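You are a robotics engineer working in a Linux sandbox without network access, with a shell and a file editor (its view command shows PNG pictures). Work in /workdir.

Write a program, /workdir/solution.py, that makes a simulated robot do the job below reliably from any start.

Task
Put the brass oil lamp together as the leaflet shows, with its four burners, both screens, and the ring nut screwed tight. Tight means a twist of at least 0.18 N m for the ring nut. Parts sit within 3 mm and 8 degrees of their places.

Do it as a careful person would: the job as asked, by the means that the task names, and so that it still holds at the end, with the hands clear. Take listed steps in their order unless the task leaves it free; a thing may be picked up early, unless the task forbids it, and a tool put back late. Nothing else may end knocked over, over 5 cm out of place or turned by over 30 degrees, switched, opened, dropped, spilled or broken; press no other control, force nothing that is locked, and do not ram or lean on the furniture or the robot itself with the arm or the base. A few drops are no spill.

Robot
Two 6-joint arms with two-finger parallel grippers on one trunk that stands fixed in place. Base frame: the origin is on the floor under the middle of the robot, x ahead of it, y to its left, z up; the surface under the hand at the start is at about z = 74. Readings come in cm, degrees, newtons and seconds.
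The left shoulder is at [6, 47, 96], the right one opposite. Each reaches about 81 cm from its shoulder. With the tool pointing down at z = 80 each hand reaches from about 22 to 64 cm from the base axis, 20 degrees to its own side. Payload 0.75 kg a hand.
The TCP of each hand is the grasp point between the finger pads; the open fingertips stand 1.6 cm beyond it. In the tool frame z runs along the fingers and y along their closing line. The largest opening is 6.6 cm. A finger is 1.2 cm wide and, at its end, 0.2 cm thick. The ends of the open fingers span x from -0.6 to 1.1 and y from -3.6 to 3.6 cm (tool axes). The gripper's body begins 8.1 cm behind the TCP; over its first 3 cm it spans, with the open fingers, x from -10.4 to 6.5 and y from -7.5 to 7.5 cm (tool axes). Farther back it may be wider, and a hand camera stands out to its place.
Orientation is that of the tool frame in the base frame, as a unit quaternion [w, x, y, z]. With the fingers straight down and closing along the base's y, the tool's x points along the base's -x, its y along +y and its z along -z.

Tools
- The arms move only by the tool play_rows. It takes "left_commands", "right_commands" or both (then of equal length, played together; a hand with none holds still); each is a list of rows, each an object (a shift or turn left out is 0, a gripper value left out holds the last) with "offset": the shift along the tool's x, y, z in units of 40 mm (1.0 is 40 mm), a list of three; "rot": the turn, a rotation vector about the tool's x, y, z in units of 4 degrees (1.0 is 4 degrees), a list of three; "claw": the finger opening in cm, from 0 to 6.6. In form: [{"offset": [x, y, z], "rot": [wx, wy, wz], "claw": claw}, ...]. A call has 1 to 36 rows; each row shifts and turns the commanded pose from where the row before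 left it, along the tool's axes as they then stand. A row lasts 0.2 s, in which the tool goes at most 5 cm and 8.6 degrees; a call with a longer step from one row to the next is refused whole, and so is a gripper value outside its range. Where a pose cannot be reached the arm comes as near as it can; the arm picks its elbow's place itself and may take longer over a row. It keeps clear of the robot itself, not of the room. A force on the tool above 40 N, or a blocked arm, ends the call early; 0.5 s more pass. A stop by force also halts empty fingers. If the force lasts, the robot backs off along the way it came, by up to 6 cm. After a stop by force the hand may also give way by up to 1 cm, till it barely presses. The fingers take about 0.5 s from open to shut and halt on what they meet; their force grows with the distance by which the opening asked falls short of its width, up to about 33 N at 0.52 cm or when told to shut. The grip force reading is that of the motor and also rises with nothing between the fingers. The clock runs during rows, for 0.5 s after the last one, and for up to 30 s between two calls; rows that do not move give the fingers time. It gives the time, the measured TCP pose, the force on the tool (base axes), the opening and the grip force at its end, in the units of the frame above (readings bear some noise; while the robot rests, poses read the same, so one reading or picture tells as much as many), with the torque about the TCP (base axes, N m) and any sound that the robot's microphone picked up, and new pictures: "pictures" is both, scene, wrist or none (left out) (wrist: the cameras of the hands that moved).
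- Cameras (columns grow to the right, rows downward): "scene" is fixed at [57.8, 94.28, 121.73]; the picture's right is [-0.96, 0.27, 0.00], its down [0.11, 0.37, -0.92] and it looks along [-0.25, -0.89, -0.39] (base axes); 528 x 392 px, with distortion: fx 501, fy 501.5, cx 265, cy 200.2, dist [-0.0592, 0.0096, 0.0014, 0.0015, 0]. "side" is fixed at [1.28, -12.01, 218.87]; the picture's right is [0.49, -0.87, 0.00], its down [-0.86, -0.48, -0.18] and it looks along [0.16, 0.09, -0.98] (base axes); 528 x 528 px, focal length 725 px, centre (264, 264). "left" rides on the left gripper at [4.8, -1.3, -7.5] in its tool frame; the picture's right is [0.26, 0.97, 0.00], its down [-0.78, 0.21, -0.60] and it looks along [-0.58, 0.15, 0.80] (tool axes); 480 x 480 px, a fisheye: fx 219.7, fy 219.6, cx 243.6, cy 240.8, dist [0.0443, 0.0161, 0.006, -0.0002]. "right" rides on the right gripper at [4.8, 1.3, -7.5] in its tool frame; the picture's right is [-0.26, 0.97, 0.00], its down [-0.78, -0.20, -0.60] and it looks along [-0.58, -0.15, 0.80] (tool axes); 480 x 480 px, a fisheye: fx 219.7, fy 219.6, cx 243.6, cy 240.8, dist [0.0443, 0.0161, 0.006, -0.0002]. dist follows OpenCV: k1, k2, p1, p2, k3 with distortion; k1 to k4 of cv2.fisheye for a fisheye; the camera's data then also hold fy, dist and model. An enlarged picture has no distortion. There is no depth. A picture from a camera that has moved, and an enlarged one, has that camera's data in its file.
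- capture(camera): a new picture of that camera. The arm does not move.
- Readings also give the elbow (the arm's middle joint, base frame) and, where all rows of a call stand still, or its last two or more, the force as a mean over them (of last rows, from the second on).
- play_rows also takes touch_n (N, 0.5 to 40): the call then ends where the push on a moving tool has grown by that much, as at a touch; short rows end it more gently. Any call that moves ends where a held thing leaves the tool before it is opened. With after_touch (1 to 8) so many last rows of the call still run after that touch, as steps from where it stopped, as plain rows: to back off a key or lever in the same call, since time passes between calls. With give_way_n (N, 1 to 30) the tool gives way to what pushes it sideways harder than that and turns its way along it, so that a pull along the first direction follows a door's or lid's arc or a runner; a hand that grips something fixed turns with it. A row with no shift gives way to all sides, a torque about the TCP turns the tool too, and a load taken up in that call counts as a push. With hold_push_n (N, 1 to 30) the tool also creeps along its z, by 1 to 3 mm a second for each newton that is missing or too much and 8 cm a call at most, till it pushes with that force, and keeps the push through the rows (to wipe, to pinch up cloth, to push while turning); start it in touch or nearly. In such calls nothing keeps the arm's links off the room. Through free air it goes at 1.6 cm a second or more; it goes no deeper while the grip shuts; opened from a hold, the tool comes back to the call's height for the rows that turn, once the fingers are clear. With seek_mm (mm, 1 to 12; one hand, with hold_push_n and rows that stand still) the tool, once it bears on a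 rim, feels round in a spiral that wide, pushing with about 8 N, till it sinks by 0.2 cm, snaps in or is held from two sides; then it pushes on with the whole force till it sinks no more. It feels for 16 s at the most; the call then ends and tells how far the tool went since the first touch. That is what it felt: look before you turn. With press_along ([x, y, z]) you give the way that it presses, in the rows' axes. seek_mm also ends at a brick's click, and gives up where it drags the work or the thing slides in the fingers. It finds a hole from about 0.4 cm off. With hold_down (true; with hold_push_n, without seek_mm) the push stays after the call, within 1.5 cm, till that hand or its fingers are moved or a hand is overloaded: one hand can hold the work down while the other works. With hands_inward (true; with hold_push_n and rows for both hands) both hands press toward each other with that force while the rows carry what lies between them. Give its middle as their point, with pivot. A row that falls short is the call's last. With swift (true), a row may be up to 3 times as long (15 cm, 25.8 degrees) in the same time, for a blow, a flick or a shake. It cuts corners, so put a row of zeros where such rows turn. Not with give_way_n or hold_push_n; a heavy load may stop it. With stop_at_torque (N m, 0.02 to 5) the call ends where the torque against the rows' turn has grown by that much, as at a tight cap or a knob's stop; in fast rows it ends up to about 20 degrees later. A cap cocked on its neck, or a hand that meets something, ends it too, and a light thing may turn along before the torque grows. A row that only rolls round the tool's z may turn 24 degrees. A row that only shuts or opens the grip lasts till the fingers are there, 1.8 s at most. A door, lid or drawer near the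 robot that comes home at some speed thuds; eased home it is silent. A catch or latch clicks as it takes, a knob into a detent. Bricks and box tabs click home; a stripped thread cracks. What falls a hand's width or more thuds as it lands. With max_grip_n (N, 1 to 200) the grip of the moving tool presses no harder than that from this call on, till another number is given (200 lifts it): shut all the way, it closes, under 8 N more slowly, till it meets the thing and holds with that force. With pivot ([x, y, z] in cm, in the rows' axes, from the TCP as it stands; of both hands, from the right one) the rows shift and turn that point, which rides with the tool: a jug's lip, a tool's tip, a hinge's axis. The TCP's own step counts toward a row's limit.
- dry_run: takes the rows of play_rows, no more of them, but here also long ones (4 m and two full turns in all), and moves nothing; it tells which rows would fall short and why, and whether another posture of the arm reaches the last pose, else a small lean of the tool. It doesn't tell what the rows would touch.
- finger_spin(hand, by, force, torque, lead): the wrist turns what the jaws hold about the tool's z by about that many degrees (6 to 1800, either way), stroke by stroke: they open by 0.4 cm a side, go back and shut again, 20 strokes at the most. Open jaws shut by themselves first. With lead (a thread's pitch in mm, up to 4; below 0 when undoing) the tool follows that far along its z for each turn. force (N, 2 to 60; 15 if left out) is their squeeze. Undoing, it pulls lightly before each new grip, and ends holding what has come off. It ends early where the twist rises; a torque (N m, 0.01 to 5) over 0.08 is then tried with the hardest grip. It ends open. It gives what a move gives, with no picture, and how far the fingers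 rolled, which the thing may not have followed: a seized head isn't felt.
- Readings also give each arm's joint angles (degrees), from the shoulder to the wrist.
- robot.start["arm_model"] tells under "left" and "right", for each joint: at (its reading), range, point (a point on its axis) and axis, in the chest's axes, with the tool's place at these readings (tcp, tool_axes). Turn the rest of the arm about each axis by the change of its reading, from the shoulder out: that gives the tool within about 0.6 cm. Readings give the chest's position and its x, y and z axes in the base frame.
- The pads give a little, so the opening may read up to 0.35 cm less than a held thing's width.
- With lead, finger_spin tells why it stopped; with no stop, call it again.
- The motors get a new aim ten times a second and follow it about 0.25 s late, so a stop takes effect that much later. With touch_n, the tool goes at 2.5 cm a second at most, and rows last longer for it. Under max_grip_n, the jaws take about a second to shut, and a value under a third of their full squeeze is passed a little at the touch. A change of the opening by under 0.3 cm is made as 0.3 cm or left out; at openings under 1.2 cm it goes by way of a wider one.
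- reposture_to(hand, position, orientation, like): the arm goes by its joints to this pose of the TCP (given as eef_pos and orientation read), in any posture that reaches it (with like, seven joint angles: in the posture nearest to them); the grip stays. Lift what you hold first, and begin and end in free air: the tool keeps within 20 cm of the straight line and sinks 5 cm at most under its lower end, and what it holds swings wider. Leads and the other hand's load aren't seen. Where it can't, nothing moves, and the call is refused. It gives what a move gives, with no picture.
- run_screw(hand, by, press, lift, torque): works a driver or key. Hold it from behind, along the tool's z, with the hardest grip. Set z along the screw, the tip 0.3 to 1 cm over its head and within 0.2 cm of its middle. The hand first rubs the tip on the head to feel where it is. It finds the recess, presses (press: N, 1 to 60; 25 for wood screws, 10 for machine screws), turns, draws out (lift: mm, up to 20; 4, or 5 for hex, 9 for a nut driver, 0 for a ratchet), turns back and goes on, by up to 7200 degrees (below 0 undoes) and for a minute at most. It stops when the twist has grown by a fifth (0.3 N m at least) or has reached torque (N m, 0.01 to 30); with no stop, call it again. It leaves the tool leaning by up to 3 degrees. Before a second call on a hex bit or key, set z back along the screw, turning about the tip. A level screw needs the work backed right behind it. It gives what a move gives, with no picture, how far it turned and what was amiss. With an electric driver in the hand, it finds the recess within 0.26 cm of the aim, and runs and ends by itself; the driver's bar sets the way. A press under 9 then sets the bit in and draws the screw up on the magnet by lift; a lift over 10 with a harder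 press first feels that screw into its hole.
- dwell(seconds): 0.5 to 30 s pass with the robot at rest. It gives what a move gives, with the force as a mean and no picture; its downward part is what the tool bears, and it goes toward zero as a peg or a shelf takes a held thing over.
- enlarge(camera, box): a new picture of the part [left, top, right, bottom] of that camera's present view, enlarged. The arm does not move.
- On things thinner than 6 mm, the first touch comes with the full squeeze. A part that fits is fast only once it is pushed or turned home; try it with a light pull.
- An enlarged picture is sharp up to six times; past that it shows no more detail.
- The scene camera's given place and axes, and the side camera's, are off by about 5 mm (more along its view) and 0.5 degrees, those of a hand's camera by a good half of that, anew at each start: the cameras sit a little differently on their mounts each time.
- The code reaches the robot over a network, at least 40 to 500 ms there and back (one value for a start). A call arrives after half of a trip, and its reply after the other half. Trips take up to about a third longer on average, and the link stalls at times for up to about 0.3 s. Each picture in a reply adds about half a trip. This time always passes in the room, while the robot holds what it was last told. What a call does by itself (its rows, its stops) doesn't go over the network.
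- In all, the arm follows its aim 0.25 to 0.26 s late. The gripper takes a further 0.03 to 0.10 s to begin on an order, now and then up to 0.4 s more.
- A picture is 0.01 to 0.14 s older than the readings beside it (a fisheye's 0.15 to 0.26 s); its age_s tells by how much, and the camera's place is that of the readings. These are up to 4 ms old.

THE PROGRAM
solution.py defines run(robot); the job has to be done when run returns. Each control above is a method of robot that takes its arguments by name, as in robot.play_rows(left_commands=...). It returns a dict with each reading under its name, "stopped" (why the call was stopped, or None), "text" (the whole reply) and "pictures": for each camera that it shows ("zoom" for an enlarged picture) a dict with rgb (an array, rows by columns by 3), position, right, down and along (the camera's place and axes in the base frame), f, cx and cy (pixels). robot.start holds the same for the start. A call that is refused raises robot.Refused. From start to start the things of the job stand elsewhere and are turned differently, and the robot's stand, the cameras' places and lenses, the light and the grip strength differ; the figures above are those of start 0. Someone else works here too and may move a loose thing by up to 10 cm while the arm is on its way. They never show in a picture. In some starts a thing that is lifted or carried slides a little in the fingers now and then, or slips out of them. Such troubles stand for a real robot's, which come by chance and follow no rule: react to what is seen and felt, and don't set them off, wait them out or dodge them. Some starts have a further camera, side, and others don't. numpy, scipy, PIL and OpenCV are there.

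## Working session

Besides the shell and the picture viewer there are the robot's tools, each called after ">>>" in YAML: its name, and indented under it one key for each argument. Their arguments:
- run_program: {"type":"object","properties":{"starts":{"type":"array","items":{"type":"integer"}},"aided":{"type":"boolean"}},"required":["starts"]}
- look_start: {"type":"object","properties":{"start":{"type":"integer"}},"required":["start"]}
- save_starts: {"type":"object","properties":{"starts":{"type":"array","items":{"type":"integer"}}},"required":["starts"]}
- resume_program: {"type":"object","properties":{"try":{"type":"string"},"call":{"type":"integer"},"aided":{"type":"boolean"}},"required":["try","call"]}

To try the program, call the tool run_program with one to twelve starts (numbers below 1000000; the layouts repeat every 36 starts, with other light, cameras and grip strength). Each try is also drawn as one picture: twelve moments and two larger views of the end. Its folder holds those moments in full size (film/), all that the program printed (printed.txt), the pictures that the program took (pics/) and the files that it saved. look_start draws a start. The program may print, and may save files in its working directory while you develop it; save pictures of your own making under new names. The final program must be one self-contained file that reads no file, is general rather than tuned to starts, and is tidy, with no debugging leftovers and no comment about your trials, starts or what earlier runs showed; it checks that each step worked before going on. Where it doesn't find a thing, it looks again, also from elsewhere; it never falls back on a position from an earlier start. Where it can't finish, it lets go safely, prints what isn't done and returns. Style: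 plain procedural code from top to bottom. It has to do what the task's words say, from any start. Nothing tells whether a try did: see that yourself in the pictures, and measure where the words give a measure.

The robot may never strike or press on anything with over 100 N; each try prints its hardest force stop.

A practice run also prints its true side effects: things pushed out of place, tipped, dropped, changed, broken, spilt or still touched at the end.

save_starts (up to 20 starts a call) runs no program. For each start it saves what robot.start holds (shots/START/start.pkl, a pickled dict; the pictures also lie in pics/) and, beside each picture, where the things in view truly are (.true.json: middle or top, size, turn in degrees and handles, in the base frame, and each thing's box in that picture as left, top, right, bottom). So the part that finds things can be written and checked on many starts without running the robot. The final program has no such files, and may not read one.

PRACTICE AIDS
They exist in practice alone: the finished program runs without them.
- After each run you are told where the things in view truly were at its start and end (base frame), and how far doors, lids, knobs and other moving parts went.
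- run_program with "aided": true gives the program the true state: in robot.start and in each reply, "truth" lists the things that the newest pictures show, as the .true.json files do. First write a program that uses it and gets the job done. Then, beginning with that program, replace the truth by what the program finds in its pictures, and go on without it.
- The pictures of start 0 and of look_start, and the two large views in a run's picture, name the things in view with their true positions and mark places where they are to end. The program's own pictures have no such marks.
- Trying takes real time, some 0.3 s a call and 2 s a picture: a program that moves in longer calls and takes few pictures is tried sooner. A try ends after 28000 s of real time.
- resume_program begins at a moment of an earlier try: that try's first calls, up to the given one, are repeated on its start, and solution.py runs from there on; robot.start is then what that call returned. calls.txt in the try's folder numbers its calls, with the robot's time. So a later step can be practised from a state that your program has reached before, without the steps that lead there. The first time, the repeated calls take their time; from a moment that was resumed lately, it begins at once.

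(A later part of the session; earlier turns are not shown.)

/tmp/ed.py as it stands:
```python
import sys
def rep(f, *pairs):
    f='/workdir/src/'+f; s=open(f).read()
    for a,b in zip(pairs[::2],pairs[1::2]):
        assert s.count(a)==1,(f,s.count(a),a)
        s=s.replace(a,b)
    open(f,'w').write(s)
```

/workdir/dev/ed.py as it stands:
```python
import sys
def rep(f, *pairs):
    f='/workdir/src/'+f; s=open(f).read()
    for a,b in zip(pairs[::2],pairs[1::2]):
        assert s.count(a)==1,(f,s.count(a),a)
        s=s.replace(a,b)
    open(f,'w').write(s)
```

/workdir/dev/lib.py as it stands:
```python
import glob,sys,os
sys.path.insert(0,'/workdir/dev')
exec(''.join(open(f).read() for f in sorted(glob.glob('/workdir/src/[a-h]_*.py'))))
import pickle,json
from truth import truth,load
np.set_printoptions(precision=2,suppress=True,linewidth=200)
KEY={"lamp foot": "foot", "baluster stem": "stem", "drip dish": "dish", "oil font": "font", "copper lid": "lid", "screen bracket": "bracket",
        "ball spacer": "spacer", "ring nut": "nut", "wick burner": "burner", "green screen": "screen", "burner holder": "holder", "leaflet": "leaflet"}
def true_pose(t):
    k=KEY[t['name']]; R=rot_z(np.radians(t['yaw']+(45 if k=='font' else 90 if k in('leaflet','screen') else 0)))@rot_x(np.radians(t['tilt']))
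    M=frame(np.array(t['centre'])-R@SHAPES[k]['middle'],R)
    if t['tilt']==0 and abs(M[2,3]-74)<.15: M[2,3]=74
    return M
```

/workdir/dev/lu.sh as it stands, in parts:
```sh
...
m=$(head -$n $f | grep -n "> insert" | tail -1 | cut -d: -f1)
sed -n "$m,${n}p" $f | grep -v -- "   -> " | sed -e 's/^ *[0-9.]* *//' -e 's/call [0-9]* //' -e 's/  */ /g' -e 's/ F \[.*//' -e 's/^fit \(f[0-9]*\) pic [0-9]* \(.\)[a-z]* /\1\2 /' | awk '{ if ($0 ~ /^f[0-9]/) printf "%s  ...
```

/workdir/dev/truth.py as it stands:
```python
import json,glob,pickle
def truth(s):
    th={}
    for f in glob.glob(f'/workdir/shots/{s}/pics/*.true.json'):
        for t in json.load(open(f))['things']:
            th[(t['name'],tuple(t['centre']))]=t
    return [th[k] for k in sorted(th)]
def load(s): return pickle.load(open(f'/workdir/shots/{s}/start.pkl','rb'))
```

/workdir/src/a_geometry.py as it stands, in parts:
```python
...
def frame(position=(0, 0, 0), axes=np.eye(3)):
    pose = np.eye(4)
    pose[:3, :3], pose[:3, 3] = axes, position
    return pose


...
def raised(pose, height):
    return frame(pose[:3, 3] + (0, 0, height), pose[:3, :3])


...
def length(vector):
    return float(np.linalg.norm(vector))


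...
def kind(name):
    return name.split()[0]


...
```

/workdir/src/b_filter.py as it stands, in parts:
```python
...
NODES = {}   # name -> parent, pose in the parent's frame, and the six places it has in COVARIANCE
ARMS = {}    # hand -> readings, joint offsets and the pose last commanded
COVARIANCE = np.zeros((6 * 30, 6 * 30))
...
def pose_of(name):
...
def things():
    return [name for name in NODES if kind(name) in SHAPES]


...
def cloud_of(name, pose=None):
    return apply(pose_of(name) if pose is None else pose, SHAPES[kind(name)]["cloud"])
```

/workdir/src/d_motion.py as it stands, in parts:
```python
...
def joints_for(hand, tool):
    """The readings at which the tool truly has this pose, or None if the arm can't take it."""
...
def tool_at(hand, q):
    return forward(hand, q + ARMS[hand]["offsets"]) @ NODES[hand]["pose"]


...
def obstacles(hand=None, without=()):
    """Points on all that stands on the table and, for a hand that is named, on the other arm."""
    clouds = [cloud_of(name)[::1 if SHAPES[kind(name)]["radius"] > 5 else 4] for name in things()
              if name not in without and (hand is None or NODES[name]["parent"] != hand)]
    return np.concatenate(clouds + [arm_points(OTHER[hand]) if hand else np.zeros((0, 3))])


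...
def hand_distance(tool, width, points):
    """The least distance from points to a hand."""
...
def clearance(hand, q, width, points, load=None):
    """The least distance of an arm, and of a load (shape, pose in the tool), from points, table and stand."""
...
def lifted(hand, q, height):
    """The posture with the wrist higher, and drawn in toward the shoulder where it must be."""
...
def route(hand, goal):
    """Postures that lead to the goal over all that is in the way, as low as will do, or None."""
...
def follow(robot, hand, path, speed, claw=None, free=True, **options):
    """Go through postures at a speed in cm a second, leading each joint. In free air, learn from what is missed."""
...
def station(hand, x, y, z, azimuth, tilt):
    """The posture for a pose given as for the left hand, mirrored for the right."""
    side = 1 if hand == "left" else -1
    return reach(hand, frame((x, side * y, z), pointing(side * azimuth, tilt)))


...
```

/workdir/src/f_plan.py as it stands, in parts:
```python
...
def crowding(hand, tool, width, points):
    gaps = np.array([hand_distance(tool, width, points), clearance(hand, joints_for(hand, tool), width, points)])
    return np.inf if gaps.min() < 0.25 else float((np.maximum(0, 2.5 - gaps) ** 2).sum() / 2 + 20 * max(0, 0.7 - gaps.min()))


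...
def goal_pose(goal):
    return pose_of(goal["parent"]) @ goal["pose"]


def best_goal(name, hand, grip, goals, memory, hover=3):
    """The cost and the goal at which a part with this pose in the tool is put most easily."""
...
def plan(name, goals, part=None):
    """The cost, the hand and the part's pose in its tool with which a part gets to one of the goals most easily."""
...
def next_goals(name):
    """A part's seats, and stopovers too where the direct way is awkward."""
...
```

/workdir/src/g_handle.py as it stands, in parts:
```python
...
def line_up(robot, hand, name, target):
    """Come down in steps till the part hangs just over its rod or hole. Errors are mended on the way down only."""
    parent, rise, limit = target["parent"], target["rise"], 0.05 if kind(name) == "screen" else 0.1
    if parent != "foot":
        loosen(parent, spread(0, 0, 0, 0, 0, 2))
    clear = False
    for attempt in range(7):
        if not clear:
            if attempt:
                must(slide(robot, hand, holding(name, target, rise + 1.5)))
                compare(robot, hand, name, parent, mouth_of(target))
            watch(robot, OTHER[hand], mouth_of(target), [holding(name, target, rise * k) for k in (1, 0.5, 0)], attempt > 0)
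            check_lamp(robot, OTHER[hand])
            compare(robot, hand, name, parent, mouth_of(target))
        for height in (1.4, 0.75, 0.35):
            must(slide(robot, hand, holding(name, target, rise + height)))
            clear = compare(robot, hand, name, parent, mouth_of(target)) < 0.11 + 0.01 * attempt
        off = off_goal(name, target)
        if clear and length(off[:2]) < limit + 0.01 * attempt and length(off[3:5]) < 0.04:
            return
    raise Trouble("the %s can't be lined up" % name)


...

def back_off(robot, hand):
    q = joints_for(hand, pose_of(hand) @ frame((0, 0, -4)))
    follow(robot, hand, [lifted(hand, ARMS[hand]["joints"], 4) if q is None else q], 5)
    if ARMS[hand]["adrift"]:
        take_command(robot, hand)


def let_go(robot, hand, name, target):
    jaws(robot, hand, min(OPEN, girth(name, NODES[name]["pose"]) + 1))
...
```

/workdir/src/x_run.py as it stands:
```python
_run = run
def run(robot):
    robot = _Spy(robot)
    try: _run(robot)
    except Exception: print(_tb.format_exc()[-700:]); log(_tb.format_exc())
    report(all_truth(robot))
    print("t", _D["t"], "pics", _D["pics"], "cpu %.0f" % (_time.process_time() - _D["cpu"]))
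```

```bash
cd /workdir/runs/032_start33; n=$(grep -n "STOPPED.*force" log.txt | head -1 | cut -d: -f1); sed -n "$((n-45)),$((n+75))p" log.txt | grep -v "  fit " | sed -e 's/^ *//' -e 's/call [0-9]* //' -e 's/  */ /g' -e 's/ moved .* true/ true/' | cut -c1-150 | grep -v "compare\|-> bracket\|-> font\|-> nut\|-> foot" | head -75
```

```text
1530.0 move right [35.99 -0.19 99.3 ] az 61 tilt 9 miss [-0.04 0.04 -0. ] 0.0 F [0.1, 0.2, -5.8] w 1.39
1530.0 > confirm screen 2 False
1530.0 -> screen 2 at [36.21 0.1 89.8 ] true [36.3, 0.4, 93.4] yaw -30.0 tilt 0 err [-0.07 -0.29 0.05]
1530.0 -> screen 2 at [36.2 0.11 89.8 ] true [36.3, 0.4, 93.4] yaw -30.0 tilt 0 err [-0.1 -0.26 0.05]
1530.0 off screen 2 [-0. 0. -0.04] [ 0.76 -0.52 -0.16]
1530.0 STATE 21screen1 call 965
1530.0 == work_on screen 1 cpu 291
1530.0 > move screen 1
1530.0 > grasp screen 1
1556.3 move left [ 29.97 41.97 105.9 ] az -1 tilt 10 miss [-0.01 -0.09 -0.07] 0.1 F [1.1, 0.7, -4.9] w 6.55
1561.1 move right [ 56.23 -25.56 82.55] az -7 tilt 25 miss [ 0.02 -0.07 -0.07] 0.1 F [1.9, 0.8, 3.8] w 6.6
1561.1 > take_command right
1562.1 -> screen 1 at [ 51.83 -24.83 74.19] true [55.8, -25.1, 74.2] yaw 173.0 tilt 91 err [-0.35 -0.23 -0.03]
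1564.7 move right [ 56.32 -25.46 80.12] az -9 tilt 25 miss [ 0.04 -0.04 -0. ] 0.3 F [-7.3, -4.8, 3.2] w 6.6
1566.7 move right [ 56.16 -25.34 77.92] az -10 tilt 25 miss [-0.12 0.08 -0.21] 0.2 F [-0.7, -0.5, 2.8] w 6.6
1566.7 -> screen 1 at [ 51.82 -24.81 74.2 ] true [55.8, -25.1, 74.2] yaw 173.0 tilt 91 err [-0.36 -0.21 -0.03]
1568.8 move right [ 56.26 -25.41 76.61] az -9 tilt 25 miss [-0.01 -0. -0.01] 0.2 F [-9.1, -4.3, 4.8] w 6.6
1568.8 -> screen 1 at [ 51.82 -24.81 74.21] true [55.8, -25.1, 74.2] yaw 173.0 tilt 91 err [-0.37 -0.2 -0.03]
1570.7 move right [ 56.32 -25.45 76.07] az -9 tilt 25 miss [ 0.05 -0.04 0.04] 0.3 F [-7.0, -3.5, 4.6] w 6.6
1571.9 move right [ 56.32 -25.31 75.8 ] az -8 tilt 25 miss [0.05 0.1 0.12] 0.5 F [-5.0, -3.8, 4.4] w 6.6
1573.5 jaws right 0 -> 5.45 32.6 [-5.4, -2.1, 4.4]
1576.1 move right [ 56.37 -25.28 79.8 ] az -8 tilt 25 miss [ 0.03 -0.03 -0. ] 0.3 F [-1.1, -0.2, -6.6] w 5.45
1576.1 -> screen 1 at [ 51.84 -24.64 78.23] true [55.8, -24.9, 78.2] yaw 136.0 tilt 91 err [-0.35 -0.24 -0.01]
1582.0 move right [44.29 6.57 79.7 ] az 87 tilt 25 miss [ 0.05 0.01 -0.13] 0.4 F [-14.7, -16.9, 1.7] w 5.45
1582.0 -> screen 1 at [44.1 2. 78.11] true [44.4, 5.9, 78.0] yaw -143.0 tilt 90 err [-0.15 -0.25 0.09]
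1582.0 > set_down right screen 1
1584.6 move right [44.12 6.45 77.65] az 87 tilt 25 miss [-0.14 -0.12 -0.17] 0.5 F [-2.3, -3.3, 3.3] w 5.45
1586.4 move right [44.16 6.58 76.73] az 87 tilt 26 miss [-0.1 0.02 0.11] 0.3 F [-6.8, -10.0, 2.1] w 5.45
1588.2 move right [44.26 6.66 76.28] az 87 tilt 26 miss [-0. 0.1 0.46] 0.4 F [-13.1, -15.4, 7.2] w 5.45
1588.2 > let_go right screen 1
1589.3 jaws right 6.55 -> 6.55 0.0 [-6.1, -9.7, 7.2]
1591.4 move right [44.36 5.09 80.32] az 85 tilt 26 miss [0.11 0.18 0.4 ] 0.6 F [14.6, 17.3, -4.7] w 6.55
1591.4 -> screen 1 at [44.15 2.14 74.2 ] true [44.4, 6.1, 74.2] yaw -92.0 tilt 91 err [-0.13 -0.31 -0.02]
1591.4 STATE 22screen1 call 987
1591.4 == work_on screen 1 cpu 315
1591.4 > move screen 1
1591.4 > grasp screen 1
1594.5 STOPPED stopped in row 5 (right hand): the force on the tool passed its limit at 40 N (the readings are from after the stop); the commanded pos
1594.5 move right [44.69 1.71 79.39] az 89 tilt 22 miss [ 14.68 43.71 -26.61] 82.6 F [-6.0, -7.9, 0.7] w 6.55
1594.5 < grasp TROUBLE the arm was stopped: stopped in row 5 (right hand): the force on the tool passed its limit at 40 N (the readings are from after
1594.5 < move TROUBLE the arm was stopped: stopped in row 5 (right hand): the force on the tool passed its limit at 40 N (the readings are from after 
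1594.5 == TROUBLE the arm was stopped: stopped in row 5 (right hand): the force on the tool passed its limit at 40 N (the readings are from after the 
1594.5 > free_hand left
1595.5 jaws left 6.6 -> 6.55 0.1 [-1.1, 1.1, -0.6]
1597.8 move left [ 29.19 41.94 110.13] az -2 tilt 10 miss [-0.02 -0.07 -0.13] 0.4 F [-0.5, -0.1, -6.3] w 6.55
1597.8 > free_hand right
1598.8 jaws right 6.6 -> 6.55 0.0 [-5.2, -5.2, 0.7]
1601.1 > take_command right
1602.1 move right [45.17 0.54 85.42] az 84 tilt 24 miss [0.43 0.24 2.17] 2.6 F [11.3, 13.8, -4.1] w 6.55
1602.1 STATE 23screen1 call 993
1602.1 == work_on screen 1 cpu 316
1602.1 > move screen 1
1602.1 > grasp screen 1
1607.5 move right [ 29.99 -41.77 105.83] az 0 tilt 10 miss [-0.01 0.23 -0.17] 0.3 F [7.9, 2.2, 3.3] w 6.55
1612.4 move left [44.42 7.06 82.63] az -92 tilt 30 miss [ 0.11 0.11 -0.01] 0.5 F [-9.2, 7.8, 2.7] w 6.55
1612.4 > take_command left
1613.4 -> screen 1 at [44.08 2.12 74.18] true [44.4, 6.1, 74.2] yaw -92.0 tilt 91 err [-0.2 -0.33 -0.01]
1616.0 move left [44.23 7.11 79.96] az -92 tilt 29 miss [-0. 0.2 -0.21] 0.2 F [-0.9, 2.0, 3.7] w 6.55
1617.8 move left [44.28 6.92 78.18] az -92 tilt 29 miss [0.04 0.01 0.01] 0.2 F [-9.8, 8.1, 3.4] w 6.55
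1617.8 -> screen 1 at [44.08 2.09 74.18] true [44.4, 6.1, 74.2] yaw -92.0 tilt 91 err [-0.2 -0.36 -0.01]
1620.1 move left [44.34 6.69 76.98] az -91 tilt 30 miss [ 0.11 -0.19 0.32] 0.7 F [-3.7, 2.7, 3.7] w 6.55
1620.1 -> screen 1 at [44.07 2.09 74.19] true [44.4, 6.1, 74.2] yaw -92.0 tilt 91 err [-0.21 -0.37 -0.02]
1621.9 move left [44.24 6.78 76.19] az -92 tilt 30 miss [ 0.01 -0.1 0.13] 0.2 F [-5.7, 4.6, 3.4] w 6.55
1623.0 move left [44.25 6.81 75.86] az -92 tilt 30 miss [ 0.02 -0.07 0.15] 0.2 F [-3.0, 3.7, 5.6] w 6.58
1624.7 jaws left 0 -> 5.4 32.5 [-10.2, 6.7, 5.1]
1627.3 move left [44.2 6.97 79.69] az -93 tilt 29 miss [-0.05 0.19 -0.16] 0.5 F [1.2, -1.0, -6.1] w 5.4
1627.3 -> screen 1 at [44.03 2.1 78.05] true [44.3, 6.0, 78.1] yaw -75.0 tilt 90 err [-0.16 -0.25 -0.04]
1639.3 move left [21.81 8.43 98.59] az -30 tilt 61 miss [-0.05 -0.12 -0.19] 0.2 F [-1.0, -0.8, 4.3] w 5.33
1639.3 -> screen 1 at [23.19 7.53 93.11] true [23.2, 7.8, 96.5] yaw -30.0 tilt 0 err [ 0.01 -0.2 0.26]
1639.3 > insert left screen 1
1639.3 > watch right False
1644.5 move right [20.27 -0.78 96.19] az 60 tilt 40 miss [ 0.08 -0.17 -0.08] 0.2 F [-1.4, -8.3, 1.2] w 6.55
1644.5 > check_lamp right
1644.5 -> screen 1 at [23.13 7.8 92.66] true [23.2, 7.9, 96.3] yaw -30.0 tilt 0 err [-0.04 -0.07 0.01]
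1644.5 -> screen 1 at [23.14 7.8 92.66] true [23.2, 7.9, 96.3] yaw -30.0 tilt 0 err [-0.03 -0.07 0.01]
```

```bash
cd /workdir/dev; cat > r1.py <<'E'
from lib import *
n,a,c,l,calls,done=pickle.load(open('/workdir/runs/032_start33/state_22screen1.pkl','rb'))
NODES.update(n);ARMS.update(a);COVARIANCE[:]=c
h='right';home=station(h,30,42,106,0,10)
p=route(h,home);pts=obstacles(h)
last=None
for q in p[:22]:
    if last is not None and np.allclose(q,last): continue
    last=q;T=tool_at(h,q)
    d={nm:hand_distance(T,6.55,cloud_of(nm)) for nm in things()}; nm=min(d,key=d.get)
    print(T[:3,3],np.degrees(q).round(),'%.2f'%clearance(h,q,6.55,pts),nm,'%.2f'%d[nm])
E
python r1.py; grep -n "STOPPED.*force" ../runs/0[23]*/log.txt | cut -c1-110 | tail; sed -n 986,994p ../runs/032_start33/calls.txt; ls ../runs/032_start33/film
```

```text
[44.35  5.07 80.31] [ 49.  58.  49.  20.  52. -50.] 0.00 bracket 0.00
[45.16  3.57 82.11] [ 48.  55.  51.  19.  53. -48.] 0.06 bracket 0.05
[45.87  1.98 83.87] [ 46.  51.  54.  18.  54. -45.] 1.04 screen 2 0.99
[46.46  0.32 85.59] [ 45.  48.  56.  17.  55. -43.] 2.09 screen 2 2.09
[46.95 -1.4  87.26] [ 44.  45.  59.  16.  56. -41.] 3.28 screen 2 3.25
[47.33 -3.18 88.89] [ 43.  42.  62.  16.  57. -39.] 4.00 dish 4.00
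[47.59 -5.01 90.46] [ 41.  39.  64.  15.  58. -36.] 4.00 dish 4.00
[47.73 -6.89 91.97] [ 40.  36.  67.  14.  59. -34.] 4.00 dish 4.00
[47.77 -8.8  93.42] [ 39.  32.  69.  13.  60. -32.] 4.00 dish 4.00
[ 47.68 -10.73  94.81] [ 37.  29.  72.  12.  61. -29.] 4.00 dish 4.00
[ 47.49 -12.68  96.13] [ 36.  26.  74.  12.  63. -27.] 4.00 dish 4.00
[ 47.18 -14.65  97.38] [ 35.  23.  77.  11.  64. -25.] 4.00 dish 4.00
[ 46.76 -16.61  98.55] [ 33.  20.  79.  10.  65. -23.] 4.00 dish 4.00
[ 46.23 -18.58  99.65] [ 32.  16.  82.   9.  66. -20.] 4.00 dish 4.00
[ 45.59 -20.53 100.66] [ 31.  13.  84.   8.  67. -18.] 4.00 dish 4.00
[ 44.86 -22.46 101.6 ] [ 29.  10.  87.   8.  68. -16.] 4.00 dish 4.00
[ 44.03 -24.36 102.45] [ 28.   7.  89.   7.  69. -14.] 4.00 dish 4.00
../runs/027_start12/log.txt:638: 523.8 STOPPED stopped in row 8 (left hand): the force on the tool passed its 
../runs/027_start12/log.txt:646: 528.3 STOPPED stopped in row 7 (left hand): the force on the tool passed its 
../runs/032_start33/log.txt:2623:1594.5 STOPPED stopped in row 5 (right hand): the force on the tool passed it
986 1591.4 s play_rows
987 1591.7 s enlarge
988 1594.5 s play_rows
989 1595.5 s play_rows
990 1597.8 s play_rows
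991 1598.8 s play_rows
992 1601.1 s play_rows
993 1602.1 s reposture_to
994 1607.5 s play_rows
00_0s.png
01_46s.png
02_86s.png
03_161s.png
04_282s.png
05_443s.png
06_610s.png
07_838s.png
08_1038s.png
09_1283s.png
10_1501s.png
11_1704s.png
```

```bash
cd /workdir/dev; python - <<'E'
from ed import rep
rep('f_plan.py',
'''    gaps = np.array([hand_distance(tool, width, points), clearance(hand, joints_for(hand, tool), width, points)])
    return np.inf if gaps.min() < 0.25 else float((np.maximum(0, 2.5 - gaps) ** 2).sum() / 2 + 20 * max(0, 0.7 - gaps.min()))
''','''    """How hemmed in an arm is at a pose, and its hand on the way down to it."""
    gap = clearance(hand, joints_for(hand, tool), width, points)
    if gap < 0.25:
        return np.inf
    gaps = np.array([gap, min(hand_distance(raised(tool, height), width, points) for height in (0, 3.5))])
    return (np.maximum(0, 2.5 - gaps) ** 2).sum() / 2 + 20 * max(0, 0.7 - gaps.min()) + 50 * (gaps.min() < 0.25)
''')
rep('g_handle.py',
'''def back_off(robot, hand):
    q = joints_for(hand, pose_of(hand) @ frame((0, 0, -4)))
    follow(robot, hand, [lifted(hand, ARMS[hand]["joints"], 4) if q is None else q], 5)
''','''def back_off(robot, hand):
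    """Draw the open fingers back or, if there is more room that way, up."""
    tool, start, points = pose_of(hand), ARMS[hand]["joints"], obstacles(hand)
    points = points[np.linalg.norm(points - tool[:3, 3], axis=1) > 4]
    ends = [q for q in (joints_for(hand, tool @ frame((0, 0, -4))), lifted(hand, start, 4)) if q is not None]
    gaps = [min(1.2, *(clearance(hand, q, ARMS[hand]["width"], points) for q in (end, (start + end) / 2))) for end in ends]
    follow(robot, hand, [ends[np.argmax(gaps)]], 5)
''',
'''0.05 if kind(name) == "screen" else 0.1''','''0.06 if kind(name) == "screen" else 0.1''',
'''length(off[:2]) < limit + 0.01 * attempt and length(off[3:5]) < 0.04:''','''length(off[:2]) < limit + 0.006 * attempt ** 2 and length(off[3:5]) < 0.04 + 0.003 * attempt:''')
E
cat > r2.py <<'E'
from lib import *
import time
n,a,c,l,calls,done=pickle.load(open('/workdir/runs/032_start33/state_21screen1.pkl','rb'))
NODES.update(n);ARMS.update(a);COVARIANCE[:]=c
t=time.time();g=next_goals('screen 1');c,h,grip=plan('screen 1',g);b=best_goal('screen 1',h,grip,g,{});print(c,h,b[0],goal_pose(b[1])[:3,3],time.time()-t)
E
python r2.py; cd ../src; ./build.sh x_run.py
```

```text
42.39071027873253 right 37.417046300735564 [44.09  2.01 74.2 ] 19.920764923095703
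2108 /workdir/solution.py
```

>>> run_program:
  starts: [36,38,40,41,42,43,44,45,46,48]
  aided: true

```text
start 36: the program ran to its end; ended at 1430 s after 801 calls; force stops 0; side effects: none; picture: runs/033_start36/film.png
truly, at the start (base frame, cm): lamp foot middle [27.6, -0.4, 84.5], turned -89.0 degrees; baluster stem middle [20.4, 19.4, 76.2], turned -78.0 degrees; drip dish middle [30.9, 36.5, 75.2], turned 148.0 degrees; oil font middle [37.8, 18.6, 76.1], turned -2.0 degrees; wick burner middle [43.1, 4.8, 75.6], turned 166.0 degrees; wick burner middle [34.1, 9.1, 75.6], turned 20.0 degrees; wick burner middle [28.4, 14.6, 75.6], turned 82.0 degrees; wick burner middle [42.6, -31.1, 75.6], turned -30.0 degrees; copper lid middle [49.7, 27.9, 74.9], turned -88.0 degrees; screen bracket middle [26.5, -29.0, 74.7], turned 12.0 degrees; ball spacer middle [52.0, -27.6, 75.4], turned 48.0 degrees; green screen middle [37.1, -12.7, 78.2], turned -87.0 degrees; green screen middle [37.4, -18.7, 78.2], turned -87.0 degrees; ring nut middle [39.4, -2.5, 74.9], turned -165.0 degrees; burner holder middle [31.5, -15.7, 74.8], turned -87.0 degrees; leaflet middle [69.3, 0.9, 87.3], turned -76.0 degrees
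truly, at the end (base frame, cm): lamp foot middle [27.5, -0.9, 84.5], turned -89.0 degrees; baluster stem middle [27.5, -0.9, 78.8], turned -47.0 degrees; drip dish middle [27.5, -0.9, 82.3], turned -31.0 degrees; oil font middle [27.5, -0.9, 85.6], turned 0.0 degrees; wick burner middle [23.1, 3.5, 87.1], turned 136.0 degrees; wick burner middle [31.8, -5.3, 87.1], turned -9.0 degrees; wick burner middle [31.8, 3.4, 87.1], turned 53.0 degrees; wick burner middle [23.1, -5.3, 87.1], turned 13.0 degrees; copper lid middle [27.5, -0.9, 88.6], turned -133.0 degrees; screen bracket middle [27.5, -0.9, 90.2], turned -5.0 degrees; ball spacer middle [27.5, -0.9, 92.3], turned 117.0 degrees; green screen middle [37.1, -12.7, 78.2], turned -87.0 degrees; green screen middle [37.4, -18.7, 78.2], turned -87.0 degrees; ring nut middle [21.5, -10.7, 75.8], turned -128.0 degrees; burner holder middle [31.5, -15.7, 74.8], turned -87.0 degrees
the nut is not in its place
not found: nut
not found: nut
not done: nut, tightening, screen 1, screen 2, inspection
t 1428.7 pics 461 cpu 293

start 38: the program ran to its end; ended at 1333 s after 823 calls; force stops 0; side effects: none; picture: runs/033_start38/film.png
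truly, at the start (base frame, cm): lamp foot middle [38.2, 9.9, 84.5], turned 169.0 degrees; baluster stem middle [49.9, 4.1, 76.2], turned 169.0 degrees; drip dish middle [34.9, 39.9, 75.2], turned 122.0 degrees; oil font middle [54.2, 26.2, 76.1], turned 10.0 degrees; wick burner middle [24.6, 15.5, 75.6], turned -116.0 degrees; wick burner middle [53.5, -14.9, 75.6], turned -152.0 degrees; wick burner middle [44.2, 25.3, 75.6], turned 70.0 degrees; wick burner middle [49.4, 9.4, 75.6], turned 85.0 degrees; copper lid middle [60.3, 39.7, 74.9], turned -71.0 degrees; screen bracket middle [48.5, -24.8, 74.7], turned 31.0 degrees; ball spacer middle [27.9, -22.3, 75.4], turned -127.0 degrees; green screen middle [41.1, -5.0, 78.2], turned -91.0 degrees; green screen middle [41.0, -11.0, 78.2], turned -91.0 degrees; ring nut middle [61.1, -6.4, 74.9], turned 72.0 degrees; burner holder middle [35.3, -7.6, 74.8], turned -91.0 degrees
truly, at the end (base frame, cm): lamp foot middle [38.2, 9.9, 84.5], turned 169.0 degrees; baluster stem middle [38.3, 9.9, 78.8], turned 124.0 degrees; drip dish middle [38.2, 9.9, 82.3], turned 137.0 degrees; oil font middle [38.2, 9.9, 85.6], turned 0.0 degrees; wick burner middle [42.6, 14.3, 87.1], turned -73.0 degrees; wick burner middle [33.8, 5.6, 87.1], turned -123.0 degrees; wick burner middle [33.9, 14.3, 87.1], turned 41.0 degrees; wick burner middle [42.6, 5.5, 87.1], turned 70.0 degrees; copper lid middle [38.2, 10.0, 88.6], turned -101.0 degrees; screen bracket middle [38.2, 10.0, 90.2], turned 0.0 degrees; ball spacer middle [38.2, 10.0, 92.3], turned 158.0 degrees; green screen middle [45.6, 10.0, 93.4], turned -180.0 degrees; green screen middle [30.6, 10.0, 93.4], turned 0.0 degrees; ring nut middle [38.2, 10.0, 96.7],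 turned 102.0 degrees
the lamp is put together
t 1331.7 pics 442 cpu 284

start 40: the program ran to its end; ended at 1755 s after 954 calls; force stops 0; side effects: none; picture: runs/033_start40/film.png
truly, at the start (base frame, cm): lamp foot middle [49.0, 1.0, 84.5], turned 142.0 degrees; baluster stem middle [30.4, 3.5, 76.2], turned 73.0 degrees; drip dish middle [34.6, 31.3, 75.2], turned 12.0 degrees; oil font middle [51.5, 19.7, 76.1], turned 78.0 degrees; wick burner middle [48.1, -42.0, 75.6], turned -51.0 degrees; wick burner middle [63.4, -19.5, 75.6], turned 121.0 degrees; wick burner middle [44.4, -29.3, 75.6], turned 124.0 degrees; wick burner middle [40.0, -26.1, 74.8], turned 13.0 degrees; copper lid middle [61.0, 35.7, 74.9], turned -74.0 degrees; screen bracket middle [35.8, 4.0, 74.7], turned 87.0 degrees; ball spacer middle [29.5, -33.8, 75.4], turned -157.0 degrees; green screen middle [38.8, -14.6, 78.2], turned -77.0 degrees; green screen middle [40.1, -20.4, 78.2], turned -77.0 degrees; ring nut middle [52.9, -19.5, 74.9], turned -143.0 degrees; burner holder middle [33.8, -18.5, 74.8], turned -77.0 degrees
truly, at the end (base frame, cm): lamp foot middle [32.6, 6.0, 84.5], turned 141.0 degrees; baluster stem middle [32.6, 6.0, 78.8], turned -123.0 degrees; drip dish middle [32.6, 6.0, 82.3], turned -178.0 degrees; oil font middle [32.6, 6.0, 85.6], turned 60.0 degrees; wick burner middle [26.6, 4.4, 87.1], turned -21.0 degrees; wick burner middle [34.2, 0.0, 87.1], turned 150.0 degrees; wick burner middle [38.5, 7.7, 87.1], turned 139.0 degrees; wick burner middle [31.0, 11.9, 87.1], turned 37.0 degrees; copper lid middle [32.6, 6.0, 88.6], turned -119.0 degrees; screen bracket middle [32.6, 6.0, 90.2], turned 150.0 degrees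; ball spacer middle [32.6, 6.0, 92.3], turned -172.0 degrees; green screen middle [26.3, 9.6, 93.4], turned -30.0 degrees; green screen middle [39.2, 2.3, 93.4], turned -30.0 degrees; ring nut middle [32.5, 6.0, 96.7], turned -174.0 degrees; burner holder middle [33.8, -18.5, 74.8], turned -77.0 degrees
the lamp is put together
t 1753.7 pics 511 cpu 347

start 41: the program ran to its end; ended at 1516 s after 822 calls; force stops 0; side effects: none; picture: runs/033_start41/film.png
truly, at the start (base frame, cm): lamp foot middle [47.2, 4.6, 84.5], turned 54.0 degrees; baluster stem middle [37.9, 17.3, 76.2], turned -149.0 degrees; drip dish middle [39.8, 42.3, 75.2], turned 105.0 degrees; oil font middle [59.5, 22.4, 76.1], turned -83.0 degrees; wick burner middle [49.7, -5.2, 74.8], turned -180.0 degrees; wick burner middle [31.2, -24.6, 75.6], turned 97.0 degrees; wick burner middle [35.4, -4.6, 75.6], turned -9.0 degrees; wick burner middle [54.6, -33.7, 75.6], turned -89.0 degrees; copper lid middle [61.4, 37.2, 74.9], turned -92.0 degrees; screen bracket middle [50.1, -26.2, 74.7], turned 163.0 degrees; ball spacer middle [30.3, -12.0, 75.4], turned 0.0 degrees; green screen middle [48.5, -11.5, 78.2], turned -90.0 degrees; green screen middle [48.5, -17.5, 78.2], turned -90.0 degrees; ring nut middle [32.9, 7.3, 74.9], turned 69.0 degrees; burner holder middle [42.8, -14.2, 74.8], turned -90.0 degrees
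truly, at the end (base frame, cm): lamp foot middle [34.7, 8.4, 84.5], turned 52.0 degrees; baluster stem middle [34.7, 8.4, 78.8], turned -121.0 degrees; drip dish middle [34.6, 8.4, 82.3], turned 104.0 degrees; oil font middle [34.7, 8.4, 85.6], turned -134.0 degrees; wick burner middle [34.6, 14.5, 87.1], turned -132.0 degrees; wick burner middle [40.9, 8.5, 87.1], turned 84.0 degrees; wick burner middle [34.8, 2.2, 87.1], turned -14.0 degrees; wick burner middle [28.5, 8.2, 87.1], turned -43.0 degrees; copper lid middle [34.7, 8.4, 88.6], turned -124.0 degrees; screen bracket middle [34.7, 8.4, 90.2], turned 135.0 degrees; ball spacer middle [34.7, 8.4, 92.3], turned -32.0 degrees; green screen middle [29.4, 13.6, 93.4], turned -45.0 degrees; green screen middle [40.2, 3.0, 93.4], turned -45.0 degrees; ring nut middle [34.7, 8.4, 96.7], turned 6.0 degrees; burner holder middle [42.7, -14.4, 74.8], turned -91.0 degrees
the lamp is put together
t 1514.7 pics 431 cpu 296

start 42: the program ran to its end; ended at 1335 s after 792 calls; force stops 0; side effects: none; picture: runs/033_start42/film.png
truly, at the start (base frame, cm): lamp foot middle [45.8, 4.6, 84.5], turned 10.0 degrees; baluster stem middle [34.7, 16.6, 76.2], turned 41.0 degrees; drip dish middle [40.0, 34.2, 75.2], turned 166.0 degrees; oil font middle [61.1, 13.8, 76.1], turned -90.0 degrees; wick burner middle [67.1, -22.2, 75.6], turned 53.0 degrees; wick burner middle [28.2, 13.9, 75.6], turned 62.0 degrees; wick burner middle [61.0, -32.3, 75.6], turned -92.0 degrees; wick burner middle [29.6, -6.8, 75.6], turned 131.0 degrees; copper lid middle [60.8, 36.0, 74.9], turned -68.0 degrees; screen bracket middle [61.3, -9.5, 74.7], turned 91.0 degrees; ball spacer middle [49.0, -37.8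, 75.4], turned -71.0 degrees; green screen middle [45.7, -12.8, 78.2], turned -74.0 degrees; green screen middle [47.4, -18.6, 78.2], turned -74.0 degrees; ring nut middle [55.8, -8.3, 74.9], turned 122.0 degrees; burner holder middle [40.9, -17.0, 74.8], turned -74.0 degrees
truly, at the end (base frame, cm): lamp foot middle [38.0, 6.8, 84.5], turned 9.0 degrees; baluster stem middle [38.0, 6.8, 78.8], turned 54.0 degrees; drip dish middle [37.9, 6.8, 82.3], turned -170.0 degrees; oil font middle [37.9, 6.9, 85.6], turned -120.0 degrees; wick burner middle [39.5, 0.8, 87.1], turned 118.0 degrees; wick burner middle [43.9, 8.4, 87.1], turned 57.0 degrees; wick burner middle [31.9, 5.3, 87.1], turned -61.0 degrees; wick burner middle [36.4, 12.9, 87.1], turned 46.0 degrees; copper lid middle [37.9, 6.8, 88.6], turned -99.0 degrees; screen bracket middle [37.9, 6.8, 90.2], turned 148.0 degrees; ball spacer middle [37.9, 6.8, 92.3], turned 23.0 degrees; green screen middle [31.5, 10.8, 93.4], turned -32.0 degrees; green screen middle [44.3, 2.9, 93.4], turned -32.0 degrees; ring nut middle [38.0, 6.9, 96.7], turned 63.0 degrees; burner holder middle [40.9, -17.0, 74.8], turned -74.0 degrees
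the lamp is put together
t 1334.2 pics 421 cpu 238

start 43: the program ran to its end; ended at 1444 s after 888 calls; force stops 0; side effects: none; picture: runs/033_start43/film.png
truly, at the start (base frame, cm): lamp foot middle [36.5, -0.1, 84.5], turned 162.0 degrees; baluster stem middle [53.0, -4.4, 76.2], turned 172.0 degrees; drip dish middle [40.9, 31.0, 75.2], turned 79.0 degrees; oil font middle [56.3, 11.3, 76.1], turned -85.0 degrees; wick burner middle [62.9, -0.1, 75.6], turned -63.0 degrees; wick burner middle [61.4, -13.9, 75.6], turned -161.0 degrees; wick burner middle [46.8, 2.0, 75.6], turned 74.0 degrees; wick burner middle [50.4, -45.6, 75.6], turned -43.0 degrees; copper lid middle [55.2, 22.9, 74.9], turned -104.0 degrees; screen bracket middle [61.8, -32.3, 74.7], turned 133.0 degrees; ball spacer middle [40.7, -43.9, 75.4], turned 6.0 degrees; green screen middle [48.5, -16.5, 78.2], turned -90.0 degrees; green screen middle [48.5, -22.5, 78.2], turned -90.0 degrees; ring nut middle [49.1, -31.0, 74.9], turned -147.0 degrees; burner holder middle [42.8, -19.2, 74.8], turned -90.0 degrees
truly, at the end (base frame, cm): lamp foot middle [35.3, -5.1, 84.5], turned 162.0 degrees; baluster stem middle [35.3, -5.0, 78.8], turned 172.0 degrees; drip dish middle [35.3, -5.1, 82.3], turned 164.0 degrees; oil font middle [35.3, -5.1, 85.6], turned -134.0 degrees; wick burner middle [41.5, -5.0, 87.1], turned 37.0 degrees; wick burner middle [35.4, -11.3, 87.1], turned -131.0 degrees; wick burner middle [35.2, 1.1, 87.1], turned 105.0 degrees; wick burner middle [29.1, -5.1, 87.1], turned 2.0 degrees; copper lid middle [35.3, -5.1, 88.6], turned -135.0 degrees; screen bracket middle [35.3, -5.1, 90.2], turned -45.0 degrees; ball spacer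 middle [35.3, -5.1, 92.3], turned 82.0 degrees; green screen middle [30.0, 0.2, 93.4], turned -45.0 degrees; green screen middle [40.5, -10.3, 93.4], turned -45.0 degrees; ring nut middle [35.3, -5.0, 96.7], turned 42.0 degrees; burner holder middle [42.8, -19.3, 74.8], turned -90.0 degrees
the font is not between the fingers
the lamp is put together
t 1443.4 pics 478 cpu 322

start 44: the program ran to its end; ended at 1181 s after 817 calls; force stops 0; side effects: none; picture: runs/033_start44/film.png
truly, at the start (base frame, cm): lamp foot middle [49.3, 9.8, 84.5], turned 157.0 degrees; baluster stem middle [32.4, 16.4, 76.2], turned -145.0 degrees; drip dish middle [36.7, 53.1, 75.2], turned -97.0 degrees; oil font middle [50.1, 28.9, 76.1], turned -20.0 degrees; wick burner middle [27.6, -9.9, 75.6], turned 19.0 degrees; wick burner middle [35.3, 4.1, 75.6], turned 13.0 degrees; wick burner middle [39.9, 20.3, 75.6], turned -110.0 degrees; wick burner middle [27.4, 0.4, 75.6], turned -66.0 degrees; copper lid middle [52.5, 47.4, 74.9], turned -82.0 degrees; screen bracket middle [58.3, -8.6, 74.7], turned -73.0 degrees; ball spacer middle [28.1, -22.1, 75.4], turned -179.0 degrees; green screen middle [48.0, -5.8, 78.2], turned -94.0 degrees; green screen middle [47.5, -11.8, 78.2], turned -94.0 degrees; ring nut middle [40.6, -21.7, 74.9], turned 35.0 degrees; burner holder middle [42.0, -8.1, 74.8], turned -94.0 degrees
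truly, at the end (base frame, cm): lamp foot middle [29.1, 13.9, 84.5], turned 158.0 degrees; baluster stem middle [29.2, 13.9, 78.8], turned -145.0 degrees; drip dish middle [29.1, 13.9, 82.3], turned -112.0 degrees; oil font middle [29.1, 13.9, 85.6], turned -30.0 degrees; wick burner middle [27.6, 19.9, 87.1], turned 43.0 degrees; wick burner middle [23.1, 12.3, 87.1], turned -1.0 degrees; wick burner middle [35.1, 15.5, 87.1], turned -80.0 degrees; wick burner middle [30.7, 7.9, 87.1], turned -81.0 degrees; copper lid middle [29.1, 13.9, 88.6], turned -142.0 degrees; screen bracket middle [29.1, 13.9, 90.2], turned -30.0 degrees; ball spacer middle [29.1, 13.9, 92.3], turned 120.0 degrees; green screen middle [22.7, 17.7, 93.4], turned -30.0 degrees; green screen middle [35.6, 10.1, 93.4], turned -30.0 degrees; ring nut middle [29.1, 13.9, 96.7], turned 142.0 degrees
the lamp is put together
t 1181.0 pics 432 cpu 279

start 45: the program ran to its end; ended at 1473 s after 850 calls; force stops 0; side effects: none; picture: runs/033_start45/film.png
truly, at the start (base frame, cm): lamp foot middle [51.6, -6.8, 84.5], turned -15.0 degrees; baluster stem middle [40.0, -9.7, 76.2], turned -165.0 degrees; drip dish middle [37.0, 35.8, 75.2], turned -109.0 degrees; oil font middle [50.6, 16.3, 76.1], turned 169.0 degrees; wick burner middle [34.7, 14.1, 75.6], turned -141.0 degrees; wick burner middle [44.2, -35.4, 75.6], turned 82.0 degrees; wick burner middle [35.6, -34.9, 75.6], turned 168.0 degrees; wick burner middle [39.2, -2.9, 75.6], turned -167.0 degrees; copper lid middle [62.8, 31.0, 74.9], turned -114.0 degrees; screen bracket middle [57.1, -33.0, 74.7], turned 88.0 degrees; ball spacer middle [44.7, -43.5, 75.4], turned 35.0 degrees; green screen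 middle [44.4, -20.8, 78.2], turned -88.0 degrees; green screen middle [44.7, -26.8, 78.2], turned -88.0 degrees; ring nut middle [29.2, -35.8, 74.9], turned -140.0 degrees; burner holder middle [38.8, -23.7, 74.8], turned -88.0 degrees
truly, at the end (base frame, cm): lamp foot middle [32.7, -5.5, 84.5], turned -14.0 degrees; baluster stem middle [32.7, -5.6, 78.8], turned -91.0 degrees; drip dish middle [32.7, -5.5, 82.3], turned 71.0 degrees; oil font middle [32.7, -5.5, 85.6], turned 137.0 degrees; wick burner middle [26.5, -5.6, 87.1], turned -140.0 degrees; wick burner middle [32.9, -11.6, 87.1], turned 128.0 degrees; wick burner middle [39.0, -5.3, 87.1], turned -116.0 degrees; wick burner middle [32.6, 0.7, 87.1], turned -166.0 degrees; copper lid middle [32.7, -5.5, 88.6], turned -159.0 degrees; screen bracket middle [32.7, -5.5, 90.2], turned 136.0 degrees; ball spacer middle [32.7, -5.5, 92.3], turned 110.0 degrees; green screen middle [27.3, -0.2, 93.4], turned -44.0 degrees; green screen middle [38.1, -10.7, 93.4], turned -44.0 degrees; ring nut middle [32.7, -5.5, 96.7], turned 39.0 degrees; burner holder middle [38.8, -23.7, 74.8], turned -88.0 degrees
the lamp is put together
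t 1472.0 pics 440 cpu 253

start 46: the program ran to its end; ended at 1699 s after 876 calls; force stops 0; side effects: none; picture: runs/033_start46/film.png
truly, at the start (base frame, cm): lamp foot middle [52.9, 2.9, 84.5], turned -82.0 degrees; baluster stem middle [39.8, 30.8, 76.2], turned 30.0 degrees; drip dish middle [39.0, 47.0, 75.2], turned 12.0 degrees; oil font middle [50.0, 18.2, 76.1], turned 165.0 degrees; wick burner middle [32.9, 15.7, 75.6], turned 147.0 degrees; wick burner middle [40.6, -28.5, 75.6], turned -6.0 degrees; wick burner middle [36.3, 9.6, 75.6], turned -33.0 degrees; wick burner middle [32.1, -37.2, 75.6], turned 102.0 degrees; copper lid middle [55.9, 31.6, 74.9], turned -113.0 degrees; screen bracket middle [58.2, -21.5, 74.7], turned -88.0 degrees; ball spacer middle [49.0, -32.5, 75.4], turned 137.0 degrees; green screen middle [51.2, -13.4, 78.2], turned -92.0 degrees; green screen middle [51.0, -19.4, 78.2], turned -92.0 degrees; ring nut middle [31.2, -16.5, 74.9], turned 90.0 degrees; burner holder middle [45.3, -15.9, 74.8], turned -92.0 degrees; leaflet middle [78.0, 11.2, 87.3], turned -79.0 degrees
truly, at the end (base frame, cm): lamp foot middle [34.0, 4.3, 84.5], turned -86.0 degrees; baluster stem middle [34.0, 4.2, 78.8], turned 29.0 degrees; drip dish middle [34.0, 4.2, 82.3], turned -4.0 degrees; oil font middle [34.1, 4.3, 85.6], turned 163.0 degrees; wick burner middle [39.6, 7.2, 87.1], turned -169.0 degrees; wick burner middle [28.5, 1.4, 87.1], turned 23.0 degrees; wick burner middle [31.2, 9.8, 87.1], turned -49.0 degrees; wick burner middle [37.0, -1.2, 87.1], turned 174.0 degrees; copper lid middle [34.1, 4.3, 88.6], turned -160.0 degrees; screen bracket middle [34.0, 4.3, 90.2], turned 163.0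 degrees; ball spacer middle [34.1, 4.3, 92.3], turned -164.0 degrees; green screen middle [41.3, 2.1, 93.4], turned -17.0 degrees; green screen middle [27.0, 6.4, 93.4], turned -17.0 degrees; ring nut middle [34.1, 4.2, 96.7], turned -32.0 degrees; burner holder middle [45.3, -16.0, 74.8], turned -93.0 degrees
the lamp is put together
t 1697.6 pics 459 cpu 252

start 48: the program ran to its end; ended at 1394 s after 884 calls; force stops 0; side effects: none; picture: runs/033_start48/film.png
truly, at the start (base frame, cm): lamp foot middle [38.8, 3.8, 84.5], turned 42.0 degrees; baluster stem middle [58.2, 0.8, 76.2], turned -23.0 degrees; drip dish middle [41.0, 29.6, 75.2], turned 93.0 degrees; oil font middle [69.8, 24.2, 76.1], turned 76.0 degrees; wick burner middle [61.5, -35.9, 75.6], turned -3.0 degrees; wick burner middle [59.0, -17.2, 75.6], turned -46.0 degrees; wick burner middle [65.4, -27.6, 75.6], turned -149.0 degrees; wick burner middle [36.4, -35.9, 75.6], turned 100.0 degrees; copper lid middle [57.4, 27.5, 74.9], turned -72.0 degrees; screen bracket middle [52.9, -10.2, 74.7], turned 91.0 degrees; ball spacer middle [30.2, -26.1, 75.4], turned -65.0 degrees; green screen middle [49.0, -23.7, 78.2], turned -91.0 degrees; green screen middle [48.8, -29.7, 78.2], turned -91.0 degrees; ring nut middle [65.8, -10.3, 74.9], turned 34.0 degrees; burner holder middle [43.1, -26.4, 74.8], turned -91.0 degrees
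truly, at the end (base frame, cm): lamp foot middle [34.9, -7.2, 84.5], turned 35.0 degrees; baluster stem middle [34.9, -7.2, 78.8], turned -74.0 degrees; drip dish middle [34.9, -7.2, 82.3], turned -64.0 degrees; oil font middle [34.9, -7.2, 85.6], turned 39.0 degrees; wick burner middle [28.7, -6.5, 87.1], turned 38.0 degrees; wick burner middle [41.1, -7.8, 87.1], turned 22.0 degrees; wick burner middle [34.2, -13.3, 87.1], turned -113.0 degrees; wick burner middle [35.5, -1.1, 87.1], turned 65.0 degrees; copper lid middle [34.9, -7.2, 88.6], turned -124.0 degrees; screen bracket middle [34.9, -7.2, 90.2], turned 129.0 degrees; ball spacer middle [34.9, -7.2, 92.3], turned 6.0 degrees; green screen middle [30.2, -1.4, 93.4], turned -51.0 degrees; green screen middle [39.6, -13.0, 93.4], turned -51.0 degrees; ring nut middle [34.8, -7.2, 96.7], turned -177.0 degrees; burner holder middle [43.1, -26.3, 74.8], turned -92.0 degrees
the lamp is put together
t 1393.1 pics 467 cpu 260
```

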